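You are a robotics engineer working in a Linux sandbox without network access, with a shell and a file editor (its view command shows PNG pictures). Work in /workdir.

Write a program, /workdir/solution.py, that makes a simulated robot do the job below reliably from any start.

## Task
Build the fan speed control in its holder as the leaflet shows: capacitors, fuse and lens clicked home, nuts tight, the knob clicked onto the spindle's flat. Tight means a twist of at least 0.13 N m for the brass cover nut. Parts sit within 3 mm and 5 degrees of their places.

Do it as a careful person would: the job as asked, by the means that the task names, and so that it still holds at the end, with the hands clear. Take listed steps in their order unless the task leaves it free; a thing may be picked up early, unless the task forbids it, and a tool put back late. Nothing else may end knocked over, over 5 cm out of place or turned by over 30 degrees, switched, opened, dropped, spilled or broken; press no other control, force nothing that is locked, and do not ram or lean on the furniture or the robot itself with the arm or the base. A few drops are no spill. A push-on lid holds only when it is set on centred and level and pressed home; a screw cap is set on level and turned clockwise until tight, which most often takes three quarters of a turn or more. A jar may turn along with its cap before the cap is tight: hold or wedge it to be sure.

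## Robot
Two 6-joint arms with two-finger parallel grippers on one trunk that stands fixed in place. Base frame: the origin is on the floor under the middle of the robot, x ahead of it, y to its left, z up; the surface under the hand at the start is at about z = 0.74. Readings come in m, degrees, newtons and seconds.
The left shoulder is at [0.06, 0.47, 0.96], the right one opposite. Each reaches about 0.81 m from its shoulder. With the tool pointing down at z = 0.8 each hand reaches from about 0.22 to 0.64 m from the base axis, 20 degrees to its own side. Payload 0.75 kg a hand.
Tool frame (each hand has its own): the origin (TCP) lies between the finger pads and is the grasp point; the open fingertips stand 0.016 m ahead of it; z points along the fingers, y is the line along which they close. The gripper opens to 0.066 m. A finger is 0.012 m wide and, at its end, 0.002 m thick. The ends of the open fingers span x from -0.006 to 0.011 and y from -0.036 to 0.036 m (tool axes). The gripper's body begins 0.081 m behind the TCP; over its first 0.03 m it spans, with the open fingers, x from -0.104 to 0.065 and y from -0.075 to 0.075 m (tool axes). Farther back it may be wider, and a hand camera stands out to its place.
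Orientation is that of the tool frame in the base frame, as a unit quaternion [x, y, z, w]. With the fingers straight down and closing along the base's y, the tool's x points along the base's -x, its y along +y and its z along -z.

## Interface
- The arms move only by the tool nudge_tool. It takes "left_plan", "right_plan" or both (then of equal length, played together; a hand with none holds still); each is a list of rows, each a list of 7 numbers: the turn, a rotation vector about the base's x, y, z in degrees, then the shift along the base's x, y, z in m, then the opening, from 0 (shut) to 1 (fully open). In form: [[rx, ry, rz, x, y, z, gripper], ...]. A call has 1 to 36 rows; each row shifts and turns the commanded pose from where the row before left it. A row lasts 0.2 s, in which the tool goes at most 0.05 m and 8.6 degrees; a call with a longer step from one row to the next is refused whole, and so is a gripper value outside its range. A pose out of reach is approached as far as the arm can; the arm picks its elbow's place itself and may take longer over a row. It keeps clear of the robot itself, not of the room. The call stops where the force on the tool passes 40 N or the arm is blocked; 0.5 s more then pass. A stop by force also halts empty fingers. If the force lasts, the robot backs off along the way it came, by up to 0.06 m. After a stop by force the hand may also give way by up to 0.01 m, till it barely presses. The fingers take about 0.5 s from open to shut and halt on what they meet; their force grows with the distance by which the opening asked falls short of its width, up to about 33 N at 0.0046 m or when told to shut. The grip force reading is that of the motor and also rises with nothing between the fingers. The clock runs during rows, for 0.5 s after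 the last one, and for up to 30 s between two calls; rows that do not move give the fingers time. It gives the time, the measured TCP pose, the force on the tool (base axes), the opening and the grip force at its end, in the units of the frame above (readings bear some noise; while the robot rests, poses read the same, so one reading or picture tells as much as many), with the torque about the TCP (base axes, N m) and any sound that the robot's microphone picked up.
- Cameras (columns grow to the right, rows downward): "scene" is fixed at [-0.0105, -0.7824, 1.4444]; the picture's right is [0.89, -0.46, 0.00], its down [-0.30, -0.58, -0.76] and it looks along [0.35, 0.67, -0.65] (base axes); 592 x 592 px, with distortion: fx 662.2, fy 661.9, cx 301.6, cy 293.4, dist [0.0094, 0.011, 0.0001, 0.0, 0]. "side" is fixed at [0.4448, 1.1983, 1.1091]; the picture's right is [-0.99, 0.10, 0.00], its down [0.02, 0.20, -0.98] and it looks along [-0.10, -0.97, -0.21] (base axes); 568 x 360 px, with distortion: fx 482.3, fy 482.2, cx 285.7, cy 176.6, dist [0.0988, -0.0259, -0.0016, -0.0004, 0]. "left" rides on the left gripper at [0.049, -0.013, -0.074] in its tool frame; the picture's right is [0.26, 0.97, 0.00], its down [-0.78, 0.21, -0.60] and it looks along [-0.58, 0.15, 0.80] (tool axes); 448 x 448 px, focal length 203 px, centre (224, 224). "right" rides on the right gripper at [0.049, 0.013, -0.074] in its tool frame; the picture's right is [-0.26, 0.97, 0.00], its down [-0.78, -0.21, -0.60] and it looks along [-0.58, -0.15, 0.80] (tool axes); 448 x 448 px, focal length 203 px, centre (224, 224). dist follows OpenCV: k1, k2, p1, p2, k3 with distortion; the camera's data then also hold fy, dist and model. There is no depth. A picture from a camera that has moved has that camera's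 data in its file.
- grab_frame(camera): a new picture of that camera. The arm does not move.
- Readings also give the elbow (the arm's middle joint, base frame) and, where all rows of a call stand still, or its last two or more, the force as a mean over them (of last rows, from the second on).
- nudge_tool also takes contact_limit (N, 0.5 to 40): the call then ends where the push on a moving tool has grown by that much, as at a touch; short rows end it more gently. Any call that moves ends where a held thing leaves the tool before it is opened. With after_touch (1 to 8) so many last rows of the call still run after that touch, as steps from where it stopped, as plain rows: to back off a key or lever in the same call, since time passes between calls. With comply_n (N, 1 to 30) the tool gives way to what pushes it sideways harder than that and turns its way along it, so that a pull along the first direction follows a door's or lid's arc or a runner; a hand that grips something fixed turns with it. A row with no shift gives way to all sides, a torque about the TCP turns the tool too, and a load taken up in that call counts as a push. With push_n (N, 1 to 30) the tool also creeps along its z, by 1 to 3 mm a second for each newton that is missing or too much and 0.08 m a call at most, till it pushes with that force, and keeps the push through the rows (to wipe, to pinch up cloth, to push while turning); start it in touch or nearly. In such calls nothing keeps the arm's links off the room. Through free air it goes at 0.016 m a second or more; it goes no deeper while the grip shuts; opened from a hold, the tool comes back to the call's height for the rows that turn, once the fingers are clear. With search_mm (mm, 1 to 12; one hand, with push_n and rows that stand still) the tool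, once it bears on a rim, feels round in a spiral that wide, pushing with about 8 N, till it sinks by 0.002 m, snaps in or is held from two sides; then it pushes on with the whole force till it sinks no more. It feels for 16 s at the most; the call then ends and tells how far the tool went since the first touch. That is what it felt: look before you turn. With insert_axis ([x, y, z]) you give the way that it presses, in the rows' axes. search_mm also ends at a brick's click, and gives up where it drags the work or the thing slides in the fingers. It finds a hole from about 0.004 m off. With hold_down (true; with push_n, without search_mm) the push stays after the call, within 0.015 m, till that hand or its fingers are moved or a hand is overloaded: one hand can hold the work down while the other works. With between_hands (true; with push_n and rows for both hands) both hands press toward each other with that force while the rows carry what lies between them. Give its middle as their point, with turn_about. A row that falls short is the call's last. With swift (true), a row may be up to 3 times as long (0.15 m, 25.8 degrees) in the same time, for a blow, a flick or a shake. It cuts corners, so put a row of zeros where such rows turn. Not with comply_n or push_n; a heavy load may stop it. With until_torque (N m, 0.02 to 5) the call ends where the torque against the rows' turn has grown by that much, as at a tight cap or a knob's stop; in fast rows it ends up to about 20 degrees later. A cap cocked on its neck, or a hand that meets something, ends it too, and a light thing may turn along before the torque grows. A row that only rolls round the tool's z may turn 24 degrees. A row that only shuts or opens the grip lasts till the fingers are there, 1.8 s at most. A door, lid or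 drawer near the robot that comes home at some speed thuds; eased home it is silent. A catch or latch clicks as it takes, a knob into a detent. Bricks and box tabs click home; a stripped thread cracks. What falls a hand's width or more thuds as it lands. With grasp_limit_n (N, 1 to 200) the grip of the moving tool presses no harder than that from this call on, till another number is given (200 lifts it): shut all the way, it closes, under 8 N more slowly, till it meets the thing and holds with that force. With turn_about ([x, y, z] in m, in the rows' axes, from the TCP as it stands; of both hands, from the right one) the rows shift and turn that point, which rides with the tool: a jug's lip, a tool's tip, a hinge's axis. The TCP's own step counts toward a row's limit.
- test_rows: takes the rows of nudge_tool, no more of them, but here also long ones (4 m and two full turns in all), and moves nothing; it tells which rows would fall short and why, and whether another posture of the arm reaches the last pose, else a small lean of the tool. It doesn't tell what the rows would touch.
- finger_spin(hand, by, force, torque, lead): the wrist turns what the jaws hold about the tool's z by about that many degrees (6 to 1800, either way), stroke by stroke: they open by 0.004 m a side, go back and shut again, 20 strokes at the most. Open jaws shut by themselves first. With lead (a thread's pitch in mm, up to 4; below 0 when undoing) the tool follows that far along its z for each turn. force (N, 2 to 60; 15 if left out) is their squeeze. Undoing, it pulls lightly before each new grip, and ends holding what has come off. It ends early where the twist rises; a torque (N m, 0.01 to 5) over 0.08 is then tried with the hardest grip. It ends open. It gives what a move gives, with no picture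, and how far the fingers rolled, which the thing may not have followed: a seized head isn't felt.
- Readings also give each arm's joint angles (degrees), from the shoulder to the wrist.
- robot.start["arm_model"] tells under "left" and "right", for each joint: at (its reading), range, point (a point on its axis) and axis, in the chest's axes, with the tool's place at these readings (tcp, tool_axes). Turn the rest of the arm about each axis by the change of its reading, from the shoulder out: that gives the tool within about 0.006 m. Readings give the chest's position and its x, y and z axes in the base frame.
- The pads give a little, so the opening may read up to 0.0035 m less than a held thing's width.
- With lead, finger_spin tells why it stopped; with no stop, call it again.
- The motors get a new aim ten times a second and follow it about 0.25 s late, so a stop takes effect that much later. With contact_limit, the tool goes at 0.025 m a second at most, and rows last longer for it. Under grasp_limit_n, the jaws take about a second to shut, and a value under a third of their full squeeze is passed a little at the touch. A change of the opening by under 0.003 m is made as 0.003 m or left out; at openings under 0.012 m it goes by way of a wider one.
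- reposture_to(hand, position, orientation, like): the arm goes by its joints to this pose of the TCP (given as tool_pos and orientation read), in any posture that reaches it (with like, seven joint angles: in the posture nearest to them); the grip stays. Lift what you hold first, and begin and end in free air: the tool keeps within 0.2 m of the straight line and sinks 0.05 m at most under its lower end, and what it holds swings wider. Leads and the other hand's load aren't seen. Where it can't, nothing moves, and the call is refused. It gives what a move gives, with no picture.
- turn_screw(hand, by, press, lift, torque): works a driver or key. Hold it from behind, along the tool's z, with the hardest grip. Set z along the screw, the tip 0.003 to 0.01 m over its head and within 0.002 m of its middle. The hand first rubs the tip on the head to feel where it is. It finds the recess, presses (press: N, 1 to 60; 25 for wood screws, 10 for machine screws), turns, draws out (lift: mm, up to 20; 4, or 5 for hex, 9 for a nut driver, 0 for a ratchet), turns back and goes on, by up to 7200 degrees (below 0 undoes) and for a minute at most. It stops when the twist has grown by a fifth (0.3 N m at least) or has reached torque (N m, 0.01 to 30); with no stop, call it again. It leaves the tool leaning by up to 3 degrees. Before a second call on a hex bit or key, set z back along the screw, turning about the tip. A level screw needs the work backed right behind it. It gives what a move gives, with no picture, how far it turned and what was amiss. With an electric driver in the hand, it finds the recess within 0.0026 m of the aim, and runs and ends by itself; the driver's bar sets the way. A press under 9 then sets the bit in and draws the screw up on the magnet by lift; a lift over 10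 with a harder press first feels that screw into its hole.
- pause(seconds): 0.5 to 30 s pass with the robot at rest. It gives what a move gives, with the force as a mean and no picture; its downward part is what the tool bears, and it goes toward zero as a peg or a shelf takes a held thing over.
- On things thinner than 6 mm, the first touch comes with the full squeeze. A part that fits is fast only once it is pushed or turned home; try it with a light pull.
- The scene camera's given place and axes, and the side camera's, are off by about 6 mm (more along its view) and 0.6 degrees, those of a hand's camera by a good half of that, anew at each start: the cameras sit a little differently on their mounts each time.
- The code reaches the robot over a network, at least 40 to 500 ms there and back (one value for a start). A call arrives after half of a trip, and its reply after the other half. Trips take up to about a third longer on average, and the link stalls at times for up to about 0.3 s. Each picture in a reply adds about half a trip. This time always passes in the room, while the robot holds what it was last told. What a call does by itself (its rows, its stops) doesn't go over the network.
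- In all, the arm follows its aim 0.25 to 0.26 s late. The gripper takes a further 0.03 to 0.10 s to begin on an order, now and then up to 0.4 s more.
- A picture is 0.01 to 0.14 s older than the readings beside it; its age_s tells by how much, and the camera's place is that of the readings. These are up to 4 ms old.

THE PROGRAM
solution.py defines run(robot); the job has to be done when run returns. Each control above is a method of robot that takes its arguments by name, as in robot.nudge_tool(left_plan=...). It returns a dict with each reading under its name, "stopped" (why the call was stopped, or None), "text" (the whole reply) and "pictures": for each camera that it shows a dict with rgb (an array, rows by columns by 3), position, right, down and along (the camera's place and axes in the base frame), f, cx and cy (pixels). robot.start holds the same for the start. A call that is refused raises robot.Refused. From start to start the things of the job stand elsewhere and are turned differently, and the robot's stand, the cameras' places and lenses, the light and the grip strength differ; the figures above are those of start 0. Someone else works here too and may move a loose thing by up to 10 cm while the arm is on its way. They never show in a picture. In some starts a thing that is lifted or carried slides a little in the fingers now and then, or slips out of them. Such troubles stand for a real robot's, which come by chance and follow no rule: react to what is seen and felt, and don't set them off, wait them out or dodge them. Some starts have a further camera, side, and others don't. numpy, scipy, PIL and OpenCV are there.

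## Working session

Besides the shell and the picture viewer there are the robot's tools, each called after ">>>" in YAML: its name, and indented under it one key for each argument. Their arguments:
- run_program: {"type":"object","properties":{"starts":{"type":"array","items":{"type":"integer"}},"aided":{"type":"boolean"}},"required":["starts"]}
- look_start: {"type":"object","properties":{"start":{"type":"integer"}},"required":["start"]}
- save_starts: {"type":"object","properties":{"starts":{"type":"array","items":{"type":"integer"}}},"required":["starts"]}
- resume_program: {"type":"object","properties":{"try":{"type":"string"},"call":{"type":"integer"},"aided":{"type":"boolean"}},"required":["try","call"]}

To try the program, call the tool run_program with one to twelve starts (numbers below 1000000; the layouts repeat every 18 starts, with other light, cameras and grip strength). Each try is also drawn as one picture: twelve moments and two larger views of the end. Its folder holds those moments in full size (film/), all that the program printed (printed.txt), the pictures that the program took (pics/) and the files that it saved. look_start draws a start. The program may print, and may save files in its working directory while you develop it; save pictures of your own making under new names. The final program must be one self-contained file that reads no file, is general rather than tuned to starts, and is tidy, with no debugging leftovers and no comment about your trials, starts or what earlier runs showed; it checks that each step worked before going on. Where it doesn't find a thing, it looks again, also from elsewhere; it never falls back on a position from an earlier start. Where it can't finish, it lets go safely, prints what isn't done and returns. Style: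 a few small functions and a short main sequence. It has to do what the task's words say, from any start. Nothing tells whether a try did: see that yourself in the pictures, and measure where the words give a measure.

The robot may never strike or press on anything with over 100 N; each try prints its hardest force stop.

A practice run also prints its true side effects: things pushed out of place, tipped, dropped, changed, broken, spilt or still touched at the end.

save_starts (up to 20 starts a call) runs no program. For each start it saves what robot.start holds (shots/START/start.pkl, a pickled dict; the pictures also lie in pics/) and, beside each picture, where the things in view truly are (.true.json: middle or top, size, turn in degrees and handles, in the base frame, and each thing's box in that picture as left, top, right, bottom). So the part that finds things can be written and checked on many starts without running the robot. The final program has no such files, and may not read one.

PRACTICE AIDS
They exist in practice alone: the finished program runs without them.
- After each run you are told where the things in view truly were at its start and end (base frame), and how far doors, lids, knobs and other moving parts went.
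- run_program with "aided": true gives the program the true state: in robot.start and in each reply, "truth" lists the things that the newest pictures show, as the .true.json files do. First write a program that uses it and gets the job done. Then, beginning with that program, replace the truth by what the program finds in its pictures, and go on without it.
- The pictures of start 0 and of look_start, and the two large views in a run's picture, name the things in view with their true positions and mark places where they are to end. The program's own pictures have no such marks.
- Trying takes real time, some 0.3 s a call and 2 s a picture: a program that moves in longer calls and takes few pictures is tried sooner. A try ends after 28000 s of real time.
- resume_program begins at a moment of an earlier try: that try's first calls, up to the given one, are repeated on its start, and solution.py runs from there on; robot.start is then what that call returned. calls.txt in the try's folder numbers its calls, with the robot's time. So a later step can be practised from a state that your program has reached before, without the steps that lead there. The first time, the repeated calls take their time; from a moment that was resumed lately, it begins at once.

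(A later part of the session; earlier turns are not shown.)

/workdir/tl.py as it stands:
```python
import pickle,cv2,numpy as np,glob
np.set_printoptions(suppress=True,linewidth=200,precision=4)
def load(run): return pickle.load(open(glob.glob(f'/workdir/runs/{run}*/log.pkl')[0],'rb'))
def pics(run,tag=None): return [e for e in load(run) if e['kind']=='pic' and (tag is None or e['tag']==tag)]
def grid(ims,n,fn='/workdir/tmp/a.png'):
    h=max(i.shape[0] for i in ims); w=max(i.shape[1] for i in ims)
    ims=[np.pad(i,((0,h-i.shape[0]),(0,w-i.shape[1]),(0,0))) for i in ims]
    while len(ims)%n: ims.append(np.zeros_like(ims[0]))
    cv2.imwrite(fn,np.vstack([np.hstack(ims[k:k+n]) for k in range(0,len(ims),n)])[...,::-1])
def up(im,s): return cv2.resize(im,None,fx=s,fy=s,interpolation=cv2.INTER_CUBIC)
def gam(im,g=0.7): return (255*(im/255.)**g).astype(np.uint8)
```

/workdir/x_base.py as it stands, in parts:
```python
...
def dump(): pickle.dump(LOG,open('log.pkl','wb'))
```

View /workdir/tmp/a.png

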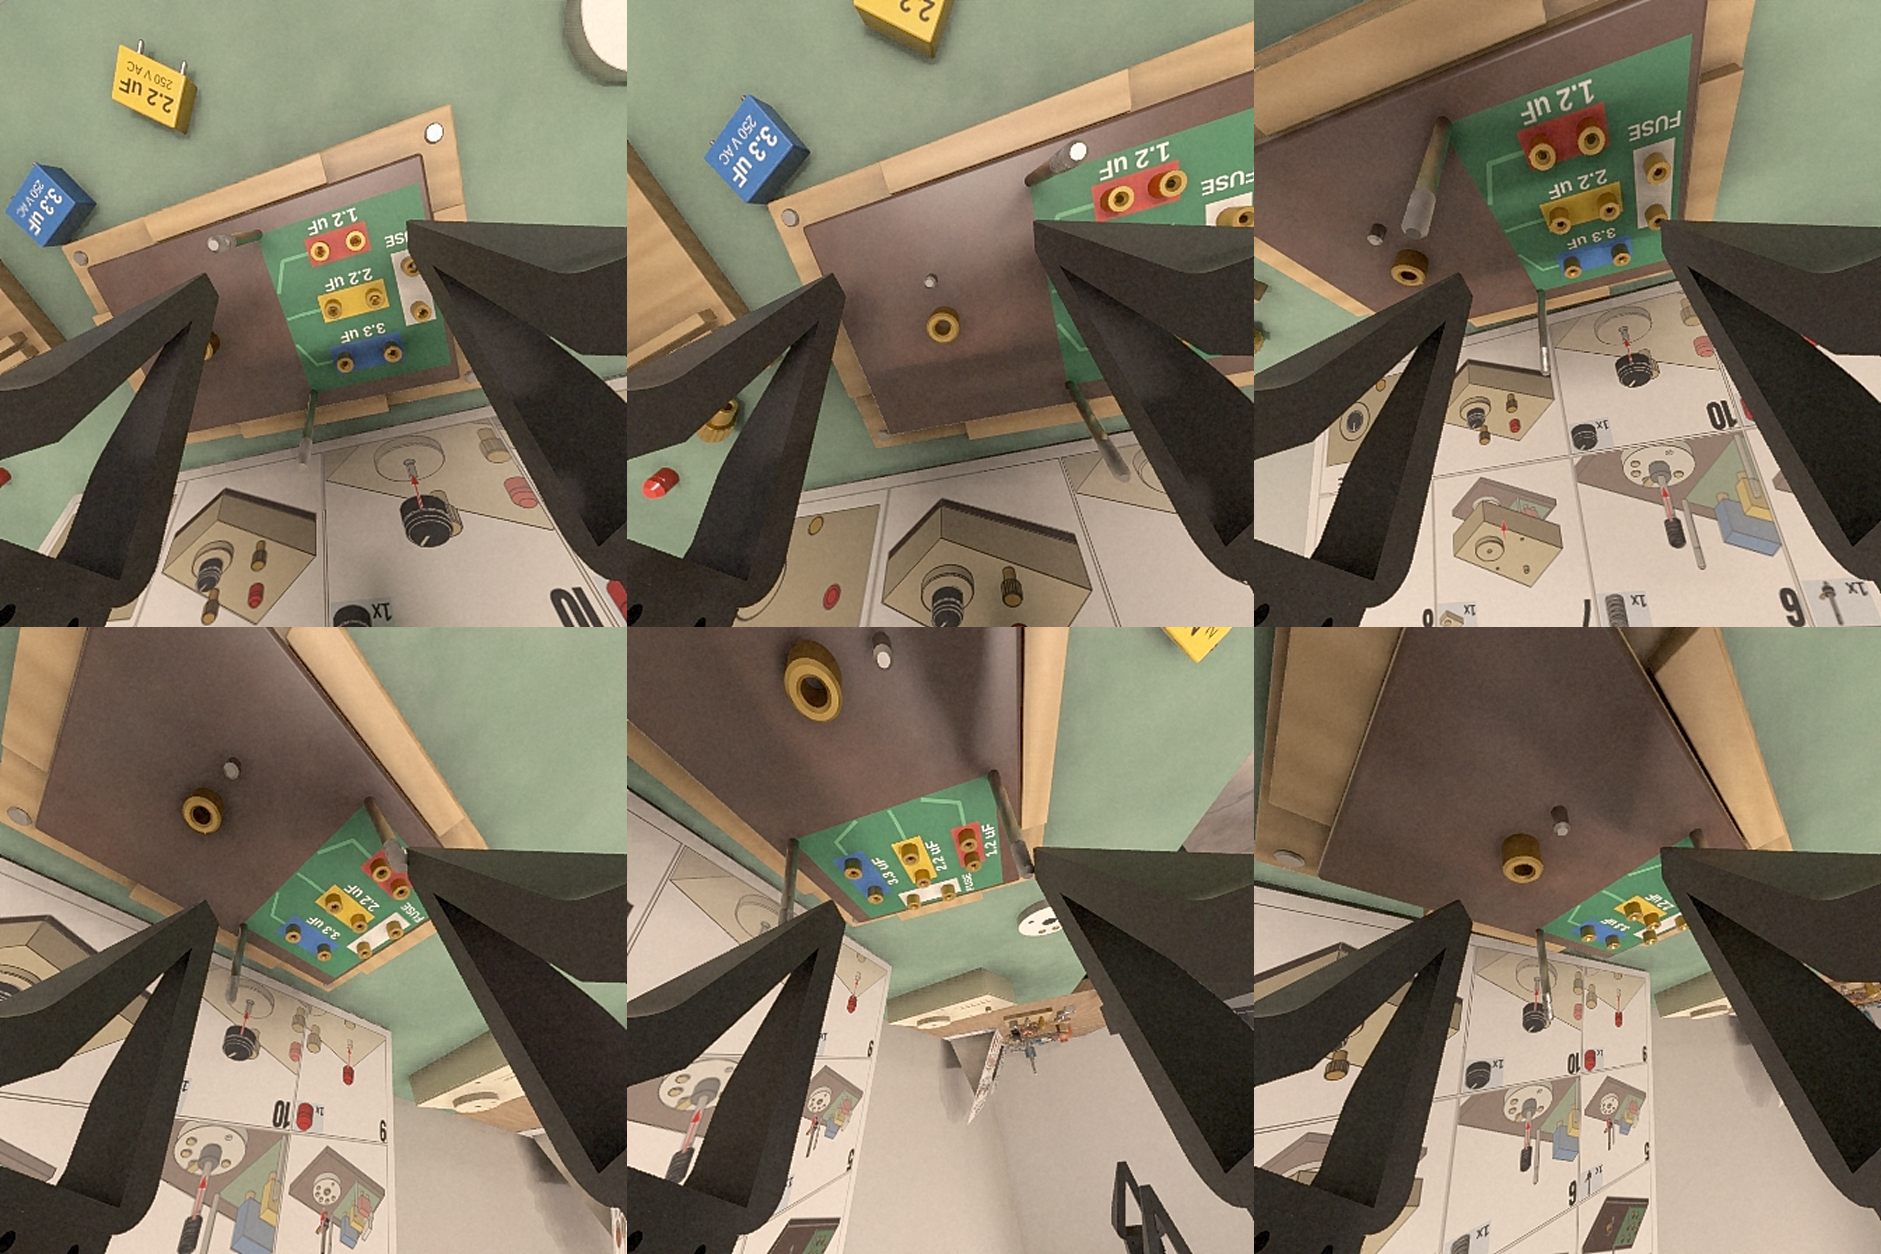

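```bash
cd /workdir; python3 -c "
from tl import *
P=[e for e in pics('004') if e['tag']!='base']
grid([up(gam(e['pic']['rgb'])[60:260,130:330],1.8) for e in P[:-2]],5)
grid([up(gam(e['pic']['rgb']),1.4) for e in P[-2:]],2,'tmp/b.png')
"
```

```text
(no output)
```

View /workdir/tmp/a.png

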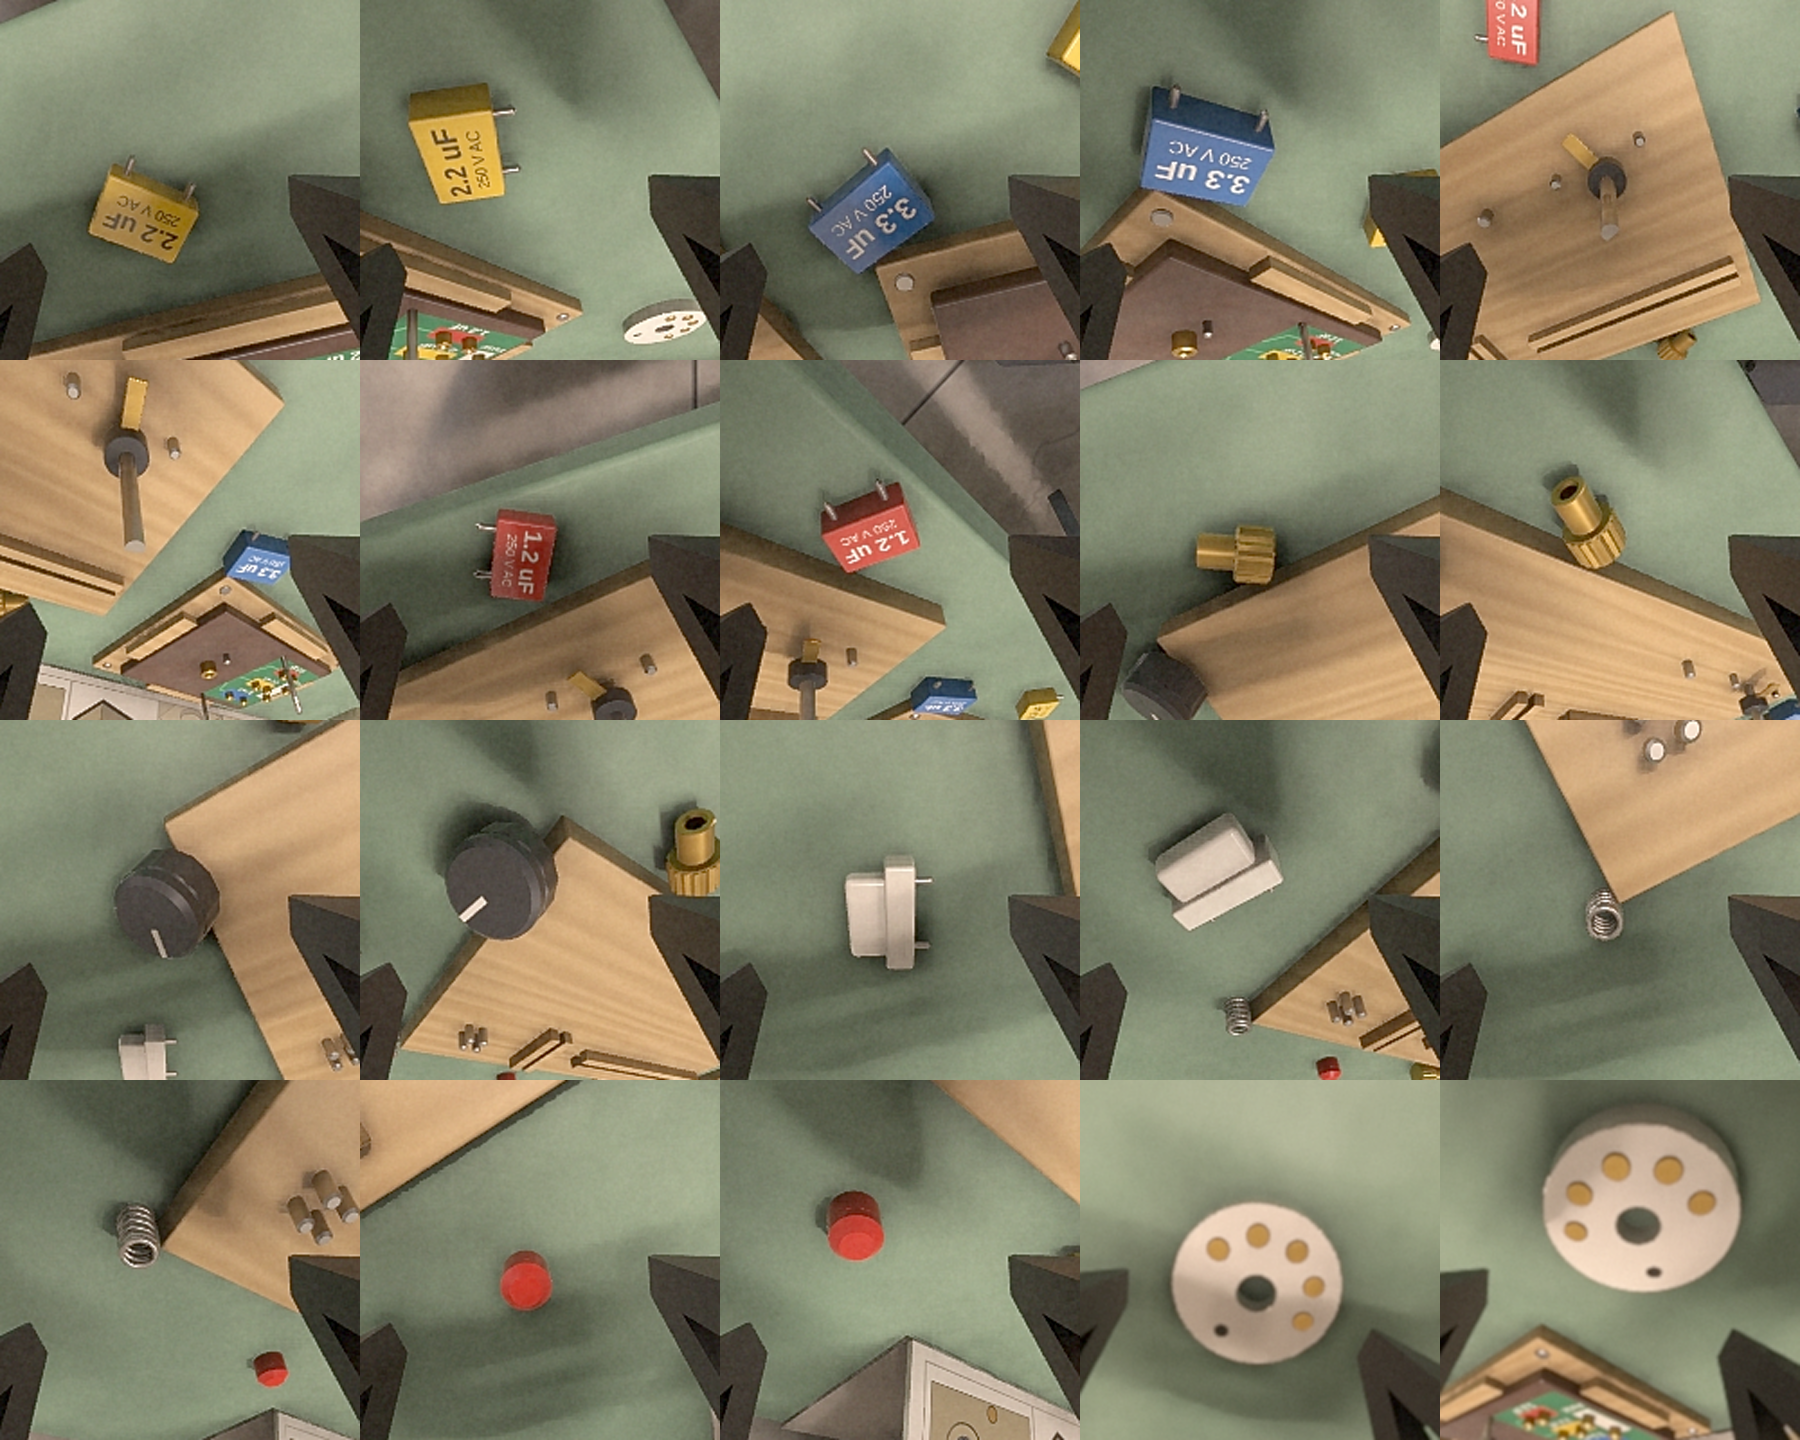

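View /workdir/tmp/b.png

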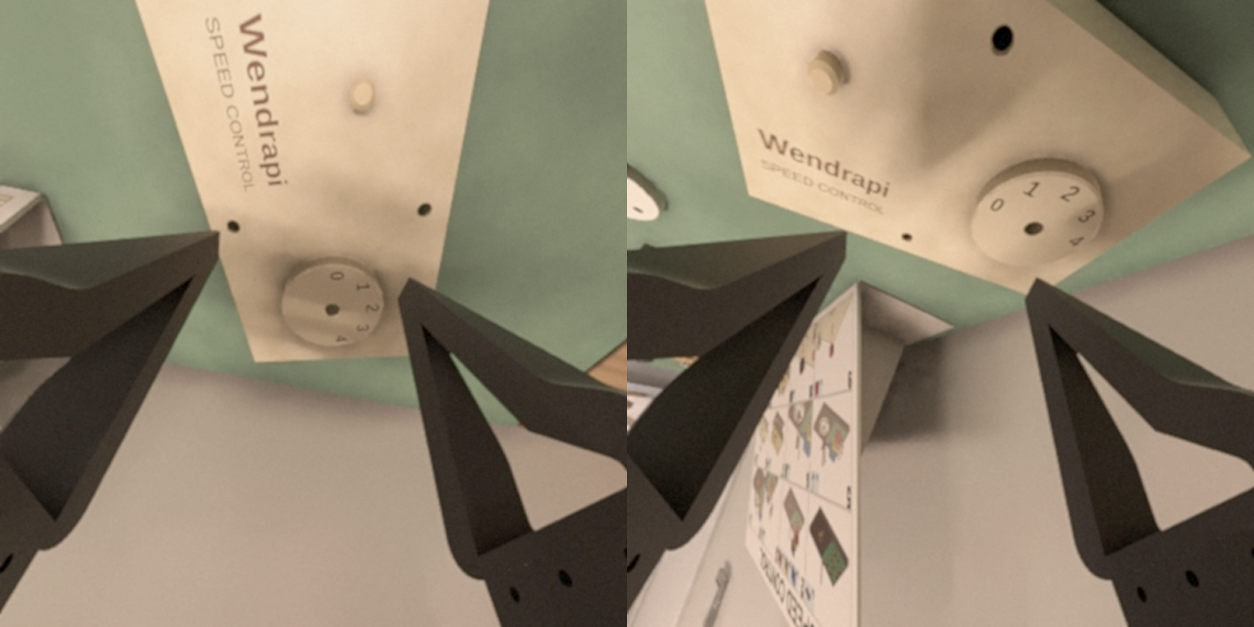

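```bash
cd /workdir; cat > kin0.py <<'EOF'
import numpy as np, pickle
from scipy.spatial.transform import Rotation as Rot
from scipy.optimize import least_squares
st=pickle.load(open('/workdir/shots/0/start.pkl','rb'))
J=[0,1,3,4,5,6]
def fk(h,q,st=st):
    m=st['arm_model'][h]; R=np.eye(3); t=np.zeros(3); ax=[];pt=[]
    for j,a in zip(J,q):
        w=np.array(m['axis'][j]); w/=np.linalg.norm(w); p=np.array(m['point'][j])
        ax.append(R@w); pt.append(R@p+t+[0,0,0.96])
        Rj=Rot.from_rotvec(w*np.radians(a-m['at'][j])).as_matrix()
        t=t+R@(p-Rj@p); R=R@Rj
    return R@np.array(m['tcp'])+t+[0,0,0.96], R@np.array(m['tool_axes']).T, np.array(ax), np.array(pt)
def ik(h,p,R,q0):
    def f(q):
        a,b,_,_=fk(h,q); return np.r_[a-p,0.2*Rot.from_matrix(b@R.T).as_rotvec()]*1000
    return least_squares(f,q0).x
EOF
python3 -c "
from kin0 import *
from tl import *
for h in ('left','right'):
    p,R,ax,pt=fk(h,[0,0,0,0,0,0]); print(p,R,ax,pt,sep='\n')
L=[e for e in load('004') if e['kind']=='move' and e['h']=='right']
for e in L[:70:1]:
    q=ik('right',e['p'],e['R'],e['q'][J]); qc=ik('right',e['cp'],e['cR'],q)
    p,R,ax,pt=fk('right',q)
    tau=np.cross(ax,p-pt)@e['F']+ax@e['T']
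    print(np.round(q,2),np.round(qc-q,2),np.round(tau,2))
"
```

```text
[0.1193 0.47   1.7597]
[[ 1.      0.0007 -0.0007]
 [-0.0006  1.     -0.0001]
 [ 0.0008  0.      1.    ]]
[[ 0.      0.     -1.    ]
 [-0.0001  1.      0.    ]
 [-0.0001  1.     -0.    ]
 [-0.      0.     -1.    ]
 [-0.0001  1.      0.    ]
 [-0.0001  0.0001 -1.    ]]
[[0.06   0.47   0.912 ]
 [0.06   0.47   0.96  ]
 [0.1195 0.47   1.2599]
 [0.1195 0.47   1.4599]
 [0.1194 0.47   1.5599]
 [0.1194 0.4699 1.6648]]
[ 0.1195 -0.47    1.7597]
[[ 1.     -0.0008 -0.0009]
 [ 0.0009  1.     -0.0001]
 [ 0.0008  0.0001  1.    ]]
[[ 0.      0.      1.    ]
 [-0.      1.      0.    ]
 [-0.      1.     -0.    ]
 [ 0.0001  0.      1.    ]
 [-0.0001  1.      0.    ]
 [-0.0001 -0.0001  1.    ]]
[[ 0.06   -0.47    0.9119]
 [ 0.06   -0.47    0.96  ]
 [ 0.1195 -0.47    1.26  ]
 [ 0.1196 -0.47    1.46  ]
 [ 0.1196 -0.47    1.56  ]
 [ 0.1196 -0.47    1.6647]]
[52.02 42.11 68.12  0.08 70.12 51.84] [-0.19  1.51 -3.01 -0.04  1.18 -0.06] [-0.13  0.98  2.82  0.02  1.94  0.08]
[51.88 42.52 67.37  0.21 70.12 51.42] [-0.3   1.51 -3.03 -0.17  1.54  0.1 ] [0.64 1.25 3.19 0.29 2.09 0.09]
[51.55 43.21 66.33  0.21 70.48 51.21] [-0.22  1.24 -2.78 -0.17  1.56  0.07] [0.23 0.78 2.88 0.16 2.04 0.09]
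[51.38 43.53 65.7   0.21 70.78 50.92] [-0.3   1.34 -2.95 -0.17  1.63  0.1 ] [-0.08  1.47  3.28 -0.01  2.1   0.05]
[51.18 43.87 64.93  0.13 71.31 50.86] [-0.34  1.44 -3.   -0.09  1.49 -0.08] [-0.01  1.1   3.24  0.03  2.27  0.07]
[50.92 44.13 64.36  0.13 71.62 50.49] [-0.33  1.62 -3.27 -0.09  1.57  0.05] [0.1  1.33 3.19 0.12 2.13 0.09]
[50.59 44.41 63.88  0.21 71.73 50.14] [-0.25  1.79 -3.64 -0.17  1.87  0.15] [-0.08  1.72  3.62 -0.02  2.33  0.06]
[50.58 44.37 63.94  0.19 71.55 50.25] [ 0.01  1.38 -2.84 -0.15  1.64  0.29] [-0.04 -0.07  0.57 -0.    0.56  0.02]
[50.59 44.4  63.83  0.18 71.46 50.26] [ 0.25  0.9  -1.9  -0.14  1.34  0.52] [ 0.17 -1.32 -2.07 -0.02 -1.15 -0.11]
[50.63 44.44 64.68  0.13 70.98 50.43] [ 0.45  0.43 -1.94 -0.09  1.44  0.6 ] [ 0.11 -1.12 -2.34 -0.   -1.47 -0.06]
[50.87 44.47 65.07  0.15 70.73 50.66] [ 0.46 -0.02 -1.52 -0.11  1.3   0.62] [ 0.01 -0.44 -2.29 -0.08 -1.73 -0.09]
[51.11 44.3  66.32  0.21 70.13 50.88] [ 0.47 -0.27 -1.99 -0.17  1.54  0.65] [-0.5  -0.53 -2.99 -0.21 -2.27 -0.09]
[51.43 43.82 67.03  0.21 69.9  51.2 ] [ 0.4  -0.2  -1.92 -0.17  1.4   0.58] [-0.18 -0.72 -3.21 -0.09 -2.34 -0.09]
[51.61 43.79 67.1   0.16 70.1  51.39] [ 0.42  0.35 -2.98 -0.12  1.66  0.58] [-0.55  1.5   1.61 -0.22  0.63 -0.09]
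[51.76 43.82 66.13  0.02 70.65 51.6 ] [ 0.47  0.85 -3.01  0.01  1.58  0.58] [-0.57  1.35  2.27 -0.25  1.26 -0.06]
[52.03 43.83 65.23  0.13 71.04 51.83] [ 0.39  1.38 -3.14 -0.1   1.68  0.54] [-0.18  1.14  3.18 -0.1   2.17 -0.07]
[52.17 44.42 63.92  0.13 71.76 51.97] [ 0.44  1.35 -2.86 -0.1   1.45  0.59] [-0.05  0.84  2.94 -0.02  2.13 -0.04]
[52.37 44.88 63.11  0.21 72.02 52.15] [ 0.43  1.45 -3.12 -0.17  1.7   0.6 ] [-0.14  1.41  3.39 -0.08  2.27 -0.03]
[52.47 45.33 62.34  0.21 72.34 52.25] [ 0.52  1.58 -3.46 -0.17  1.9   0.69] [-0.18  1.44  3.35 -0.08  2.23 -0.07]
[52.51 45.34 62.32  0.16 72.03 52.31] [ 0.29  0.99 -2.34 -0.12  1.69  0.45] [ 0.04 -0.6  -1.09 -0.03 -0.7  -0.01]
[52.53 45.47 62.64  0.25 72.22 52.41] [ 0.09  0.3  -1.59 -0.21  0.99  0.15] [-0.26 -1.25 -2.44 -0.12 -1.53  0.03]
[52.53 45.4  63.81  0.25 71.69 52.41] [-0.11 -0.18 -1.71 -0.21  1.02 -0.04] [ 0.09 -0.51 -2.97  0.04 -2.3   0.05]
[52.51 45.01 64.83  0.27 71.22 52.15] [-0.29 -0.34 -1.7  -0.23  1.01  0.02] [ 0.31 -0.3  -2.99  0.15 -2.42  0.11]
[52.24 44.62 65.58  0.34 70.78 51.85] [-0.21 -0.48 -1.45 -0.3   0.98  0.12] [ 0.6  -0.29 -3.    0.23 -2.41  0.07]
[52.08 44.03 66.67  0.34 70.28 51.7 ] [-0.25 -0.42 -1.55 -0.3   1.02  0.08] [ 0.05 -0.06 -2.88 -0.02 -2.38  0.04]
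[52.09 43.85 66.65  0.26 70.57 51.73] [-0.26 -0.45 -1.73 -0.22  1.15  0.04] [ 0.54  0.03 -2.28  0.21 -1.97  0.06]
[52.05 43.49 66.71  0.33 70.77 51.78] [-0.22 -0.31 -1.99 -0.3   1.35  0.  ] [ 0.16 -0.01 -2.42  0.07 -2.08  0.04]
[52.04 43.44 66.65  0.32 71.46 51.78] [-0.21 -0.48 -2.12 -0.28  1.08  0.  ] [ 0.25  0.91 -0.58  0.09 -0.95  0.06]
[52.03 43.12 66.65  0.34 71.94 51.65] [-0.2  -0.36 -2.34 -0.3   1.02  0.13] [ 0.02  1.91  0.66  0.02 -0.37  0.04]
[52.04 42.83 66.54  0.24 72.26 51.69] [-0.21 -0.28 -2.45 -0.21  1.12  0.09] [ 0.27  1.29  0.1   0.07 -0.55  0.02]
[51.99 42.71 66.39  0.34 72.61 51.73] [-0.16 -0.35 -2.53 -0.3   1.2   0.05] [0.35 2.49 1.74 0.11 0.31 0.07]
[52.02 42.79 66.07  0.32 72.69 51.77] [-0.19 -0.24 -1.98 -0.28  0.7   0.01] [-0.07  1.58  0.62 -0.04 -0.16  0.04]
[51.99 42.78 66.08  0.35 72.28 51.73] [-0.16 -0.03 -1.77 -0.31  0.69  0.05] [-0.21  0.92  0.51 -0.09  0.06  0.05]
[52.02 42.65 66.24  0.29 71.76 51.77] [-0.19  0.31 -1.72 -0.25  0.78  0.01] [ 0.53 -0.28 -0.41  0.15 -0.18 -0.01]
[51.98 42.73 66.12  0.34 71.56 51.71] [-0.15  0.45 -1.39 -0.31  0.57  0.07] [ 0.23 -0.52 -0.35  0.06 -0.03  0.01]
[51.98 42.7  66.18  0.36 70.95 51.71] [-0.15  0.69 -1.26 -0.32  0.77  0.07] [ 0.4  -0.81 -1.54  0.15 -0.9   0.07]
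[51.98 42.72 66.49  0.34 70.46 51.71] [-0.15  0.9  -1.38 -0.3   0.84  0.07] [-0.21 -1.24 -1.57 -0.07 -0.72  0.06]
[46.62 60.81 38.39 14.49 94.74 46.59] [-0.15  2.56 -5.37  0.02  2.72 -0.02] [1.04 1.31 3.26 0.04 3.09 0.1 ]
[41.94 51.05 61.14 13.7  84.01 39.09] [ 0.24 -0.21 -1.39 -0.34  0.68  0.  ] [-0.7  -0.68 -3.07  0.09 -2.43  0.04]
[ 56.61  42.53  75.8  -20.18  53.17  67.2 ] [ 0.15 -0.27 -1.47 -0.48  0.83  0.38] [ 0.57  0.1  -2.57 -0.17 -1.95 -0.08]
[ 47.85  38.06  80.98   3.84  53.54 -14.04] [ 0.18 -0.59 -1.69 -1.29 -0.02  0.68] [0.3  1.66 1.24 0.05 0.3  0.03]
[ 40.49  34.86  90.9   36.49  42.31 -75.11] [ 0.13 -1.09  0.61 -0.37 -2.28  0.57] [ 0.12  0.1  -1.91  0.36 -1.18  0.05]
[ 42.24  31.22 105.47  33.32  18.94 -47.46] [ 1.14 -0.67 -0.22 -4.6  -1.63  5.3 ] [-0.61  0.83 -1.59 -0.   -0.94 -0.05]
[53.61 25.43 90.38 -0.13 64.82 53.39] [ 0.26  0.53 -1.95  0.17  0.82  0.42] [-0.41  1.04  1.84 -0.28  0.87 -0.1 ]
[58.28 25.85 93.87 -0.06 59.57 58.04] [ 0.06  1.33 -1.09  0.1   0.48  0.24] [ 0.08 -1.5  -1.19 -0.02 -0.19 -0.07]
[58.34 32.82 95.92 -0.06 50.56 58.22] [ 0.    1.23 -0.8   0.11  0.3   0.05] [ 0.49 -1.01 -0.76  0.13 -0.14 -0.05]
[58.31 27.54 94.44 -0.09 59.33 58.2 ] [ 0.04 -0.35 -1.65  0.13  0.73  0.08] [-0.12  1.84  1.45 -0.06  0.26 -0.05]
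[ 57.64  16.61 115.57   5.62  24.23  -7.42] [ 0.34 -0.19 -0.2  -3.44 -0.93  3.54] [ 0.5   0.24 -1.86  0.12 -0.97  0.01]
[ 57.62  24.24 117.69  10.33  13.48 -12.33] [ 0.36  1.28 -0.71 -6.38 -0.89  6.59] [ 0.05 -1.23 -1.05  0.04 -0.33  0.02]
[ 57.57  16.54 116.83   5.76  23.72  -7.74] [ 0.4  -0.12 -1.46 -3.58 -0.42  3.86] [ 0.13  1.94  1.76 -0.07  0.56 -0.07]
[ 49.11  18.07 107.55   0.12  54.17  48.19] [-0.17  1.32 -1.61 -0.08  0.54  0.68] [-0.14  0.19  2.2  -0.17  1.3  -0.11]
[ 49.12  25.58 109.11   0.31  44.44  48.28] [-0.18  1.49 -0.87 -0.26  0.28  0.58] [ 0.07 -1.18 -1.23 -0.14 -0.37 -0.12]
[ 48.78  19.29 107.86   0.32  53.85  48.2 ] [ 0.15  0.1  -1.92 -0.28  0.86  0.66] [-0.12  1.45  1.15 -0.06  0.14  0.01]
[ 45.86   9.62 126.14  19.03  22.22 -30.6 ] [ 0.17 -0.02 -0.01 -2.32 -1.45  2.16] [ 0.51  0.14 -1.88  0.25 -0.83  0.06]
[ 45.53  18.55 128.17  40.18  11.93 -53.4 ] [ 0.5   1.36 -0.3  -3.54 -2.09  4.41] [ 0.03 -1.32 -1.55  0.13 -0.39  0.03]
[ 45.49   9.65 127.1   20.61  22.01 -32.9 ] [ 0.54 -0.05 -0.97 -3.9  -1.23  4.46] [ 0.56  2.15  1.85 -0.04  0.57 -0.03]
[ 37.24   5.98 126.33   0.72  48.21  35.92] [ 0.08  0.98 -1.27 -0.68 -0.2   1.33] [-0.1   1.19  1.56 -0.16  0.39 -0.1 ]
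[ 37.27   6.53 126.32   0.73  46.52  36.04] [ 0.05  1.82 -0.68 -0.69 -0.49  1.21] [ 0.38 -0.42 -0.1   0.02  0.19 -0.13]
[ 37.25   6.35 126.32   0.78  48.1   35.99] [ 0.08  0.6  -1.25 -0.74 -0.09  1.26] [ 0.06  0.94  0.35 -0.07 -0.24 -0.05]
[ 28.88  -2.18 141.6   36.42  24.   -62.77] [ 0.75  0.5   0.31 -1.   -2.38  1.28] [ 0.19 -0.27 -2.08  0.28 -0.77  0.01]
[ 28.73  -1.23 142.2   40.13  22.45 -67.28] [ 0.9   1.49  0.26 -0.7  -2.81  1.49] [-0.04 -0.98 -0.99  0.16 -0.12  0.05]
[ 28.66  -2.11 142.3   37.21  23.96 -64.06] [ 0.97  0.43 -0.39 -1.8  -2.34  2.57] [-0.13  0.68 -0.08 -0.05 -0.31 -0.02]
[ 41.06  -3.42 137.61   0.55  45.39  40.52] [ 0.71  2.16 -1.51 -0.5  -0.19  1.18] [-0.11  0.29  1.6  -0.21  0.79 -0.09]
[ 41.13   8.43 139.69   0.82  30.97  40.5 ] [ 0.64  2.28 -0.71 -0.75 -0.62  1.17] [-0.17 -0.71 -1.01 -0.17 -0.33 -0.07]
[ 41.22  -2.64 137.6    0.68  45.59  40.93] [ 0.55  1.37 -1.5  -0.64 -0.38  0.77] [-0.24  1.05  1.21 -0.22  0.15 -0.09]
[ 32.63 -12.15 152.27  35.89  21.97 -59.37] [ 1.06  1.05  0.34 -0.99 -2.88  1.79] [ 0.23 -0.31 -1.98  0.3  -0.59  0.04]
[  32.08    4.1   155.16   96.76   13.07 -123.62] [  1.63   2.55   0.04  15.66  -1.4  -13.4 ] [ 0.46 -0.79 -1.37  0.16  0.56  0.04]
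[ 32.03 -12.13 153.53  37.59  21.81 -61.36] [ 1.67  1.03 -0.92 -2.69 -2.72  3.78] [ 0.15  0.98  1.5  -0.15  0.37 -0.03]
[  8.62  -7.97 143.04   1.64  44.95   6.61] [ 0.39  1.77 -1.07 -1.63 -0.66  2.34] [ 0.41  0.38  1.82  0.21  0.89 -0.04]
[  8.62   4.08 145.52   1.88  29.64   6.72] [ 0.39  2.16 -0.49 -1.86 -0.85  2.22] [ 0.31 -0.91 -1.04  0.14 -0.27  0.02]
```

```bash
cd /workdir; cat > ba0.py <<'EOF'
from tl import *
from scipy.optimize import least_squares
from scipy.spatial.transform import Rotation as Rot
P=pics('004','base')[-6:]
obs={0:dict(cNL=(419,153),cNR=(87,270),cFL=(457,375),pNL=(415,185),pNR=(258,235),pFR=(313,392),pFL=(451,367),sNL=(434,132),sNR=(80,257),sFL=(470,379),rL=(355,240),rR=(320,251),yL=(375,298),yR=(333,309),bL=(393,353),bR=(345,363),fN=(411,267),fF=(421,311),tN=(214,243),tF=(304,458),hNL=(450,105),hNR=(62,249)),
1:dict(cNR=(802,227),cFR=(889,431),sNR=(790,217),sFR=(883,437),pNR=(1026,186),pFR=(1066,386),rR=(1117,198),rL=(1172,183),tN=(1078,150),tF=(1120,468),bush=(942,327),pin=(929,281),hNR=(769,203),fN=(1243,217)),
2:dict(pNR=(1443,123),pNL=(1693,34),pFR=(1536,289),rR=(1541,156),rL=(1592,140),yR=(1560,221),yL=(1609,210),bR=(1572,268),bL=(1621,259),fN=(1658,171),fF=(1656,217),tN=(1415,228),tF=(1546,372),bush=(1409,273),pin=(1374,239)),
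3:dict(cFR=(37,828),sFR=(18,815),bush=(201,816),pin=(231,771),pNR=(372,797),pFR=(238,925),pFL=(326,973),bR=(292,935),bL=(324,955),yR=(334,905),yL=(359,924),rR=(381,874),rL=(401,891),fF=(364,950),fN=(394,932),tF=(232,999)),
4:dict(bush=(814,690),pin=(882,657),pNR=(997,771),pFR=(785,843),bR=(853,869),bL=(876,896),yR=(911,857),yL=(923,879),rR=(969,839),rL=(972,861)),
5:dict(bush=(1522,869),pin=(1562,828),cFR=(1317,877),sFR=(1289,857),bR=(1588,934),bL=(1613,944),pFR=(1537,934))}
names=sorted({n for o in obs.values() for n in o})
def uv(k,p): return ((np.array(p)-[627*(k%3),627*(k//3)])+.5)/1.4-.5
O=np.array([.415,-.07,.759])
cams=[(np.array([e['pic'][a] for a in('right','down','along')]).T,(e['pic']['position']-O)*1000) for e in P]
X0={}
for n in names:
    for k,o in obs.items():
        if n in o:
            R,t=cams[k]; d=R@np.r_[(uv(k,o[n])-223.5)/203,1]; z=50 if n[0]=='t' else 0
            X0[n]=t+d*(z-t[2])/d[2]; break
def res(x):
    X=dict(zip(names,x[36:].reshape(-1,3))); r=[]
    for k,o in obs.items():
        R=Rot.from_rotvec(x[6*k:6*k+3]).as_matrix()@cams[k][0]; t=cams[k][1]+x[6*k+3:6*k+6]
        for n,p in o.items():
            c=R.T@(X[n]-t); r+=list(c[:2]/c[2]*203+223.5-uv(k,p))
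    for n,v in dict(cNL=(-55,85),cNR=(-55,-85),cFL=(55,85),cFR=(55,-85)).items(): r+=list(3*(X[n]-[*v,0]))
    for n in names:
        if n[0]=='p' and n!='pin': r.append(3*X[n][2])
    r+=[X['hNL'][2]-X['hNR'][2],X['sNL'][2]-X['sNR'][2],X['sFL'][2]-X['sNR'][2]]
    return np.array(r)
s=least_squares(res,np.r_[np.zeros(36),np.concatenate([X0[n] for n in names])],loss='soft_l1')
print(np.abs(s.fun).mean())
for n,v in zip(names,s.x[36:].reshape(-1,3)): print(n,np.round(v,1))
out=[]
for k in range(6):
    R=Rot.from_rotvec(s.x[6*k:6*k+3]).as_matrix()@cams[k][0]; t=cams[k][1]+s.x[6*k+3:6*k+6]
    print(np.round(np.degrees(s.x[6*k:6*k+3]),2),np.round(s.x[6*k+3:6*k+6],1)); out.append((R,t))
pickle.dump(out,open('tmp/cams0.pkl','wb'))
EOF
python3 ba0.py
```

```text
0.5389786818349046
bL [29.1 54.9  7.4]
bR [29.4 30.3  5.3]
bush [  0.9 -39.3   8. ]
cFL [55. 85.  0.]
cFR [ 54.9 -85.1  -0. ]
cNL [-55.1  85.    0. ]
cNR [-54.9 -85.   -0. ]
fF [11.4 72.2  5.8]
fN [-11.4  71.7   7.8]
hNL [-69.1 101.8  -5.6]
hNR [-68.7 -97.7  -5.6]
pFL [49.6 82.1 -0.1]
pFR [47.3  6.7  0.1]
pNL [-43.9  82.4  -0. ]
pNR [-44.6   7.4   0. ]
pin [-18.4 -39.2   5.5]
rL [-29.2  50.7   7.1]
rR [-29.3  33.8   6.8]
sFL [65.1 93.7 -7.8]
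sFR [ 60.  -93.5  -7.2]
sNL [-61.8  94.8  -7.8]
sNR [-61.6 -92.7  -7.8]
tF [43.4  7.7 49.4]
tN [-45.7   7.8  49.7]
yL [-0.7 52.7  6.9]
yR [-1.  32.5  6.1]
[-0.18 -2.85 -2.61] [-2.6  5.4 -8.3]
[-0.44 -3.29 -2.2 ] [-2.7  4.  -9.8]
[ 2.91 -2.19 -0.49] [ 0.4  4.6 -3. ]
[ 2.   -3.2  -1.57] [-5.5  5.9 -7.4]
[ 2.99  0.41 -2.11] [-3.2  2.9 -7.5]
[ 1.11 -3.75 -1.79] [-3.7  7.9 -7.8]
```

```bash
cd /workdir; python3 -c "
from tl import *
ims=[cv2.imread(f'shots/{i}/pics/000_right.png')[:300,:,::-1] for i in range(1,17)]
grid(ims,4)
"
```

```text
(no output)
```

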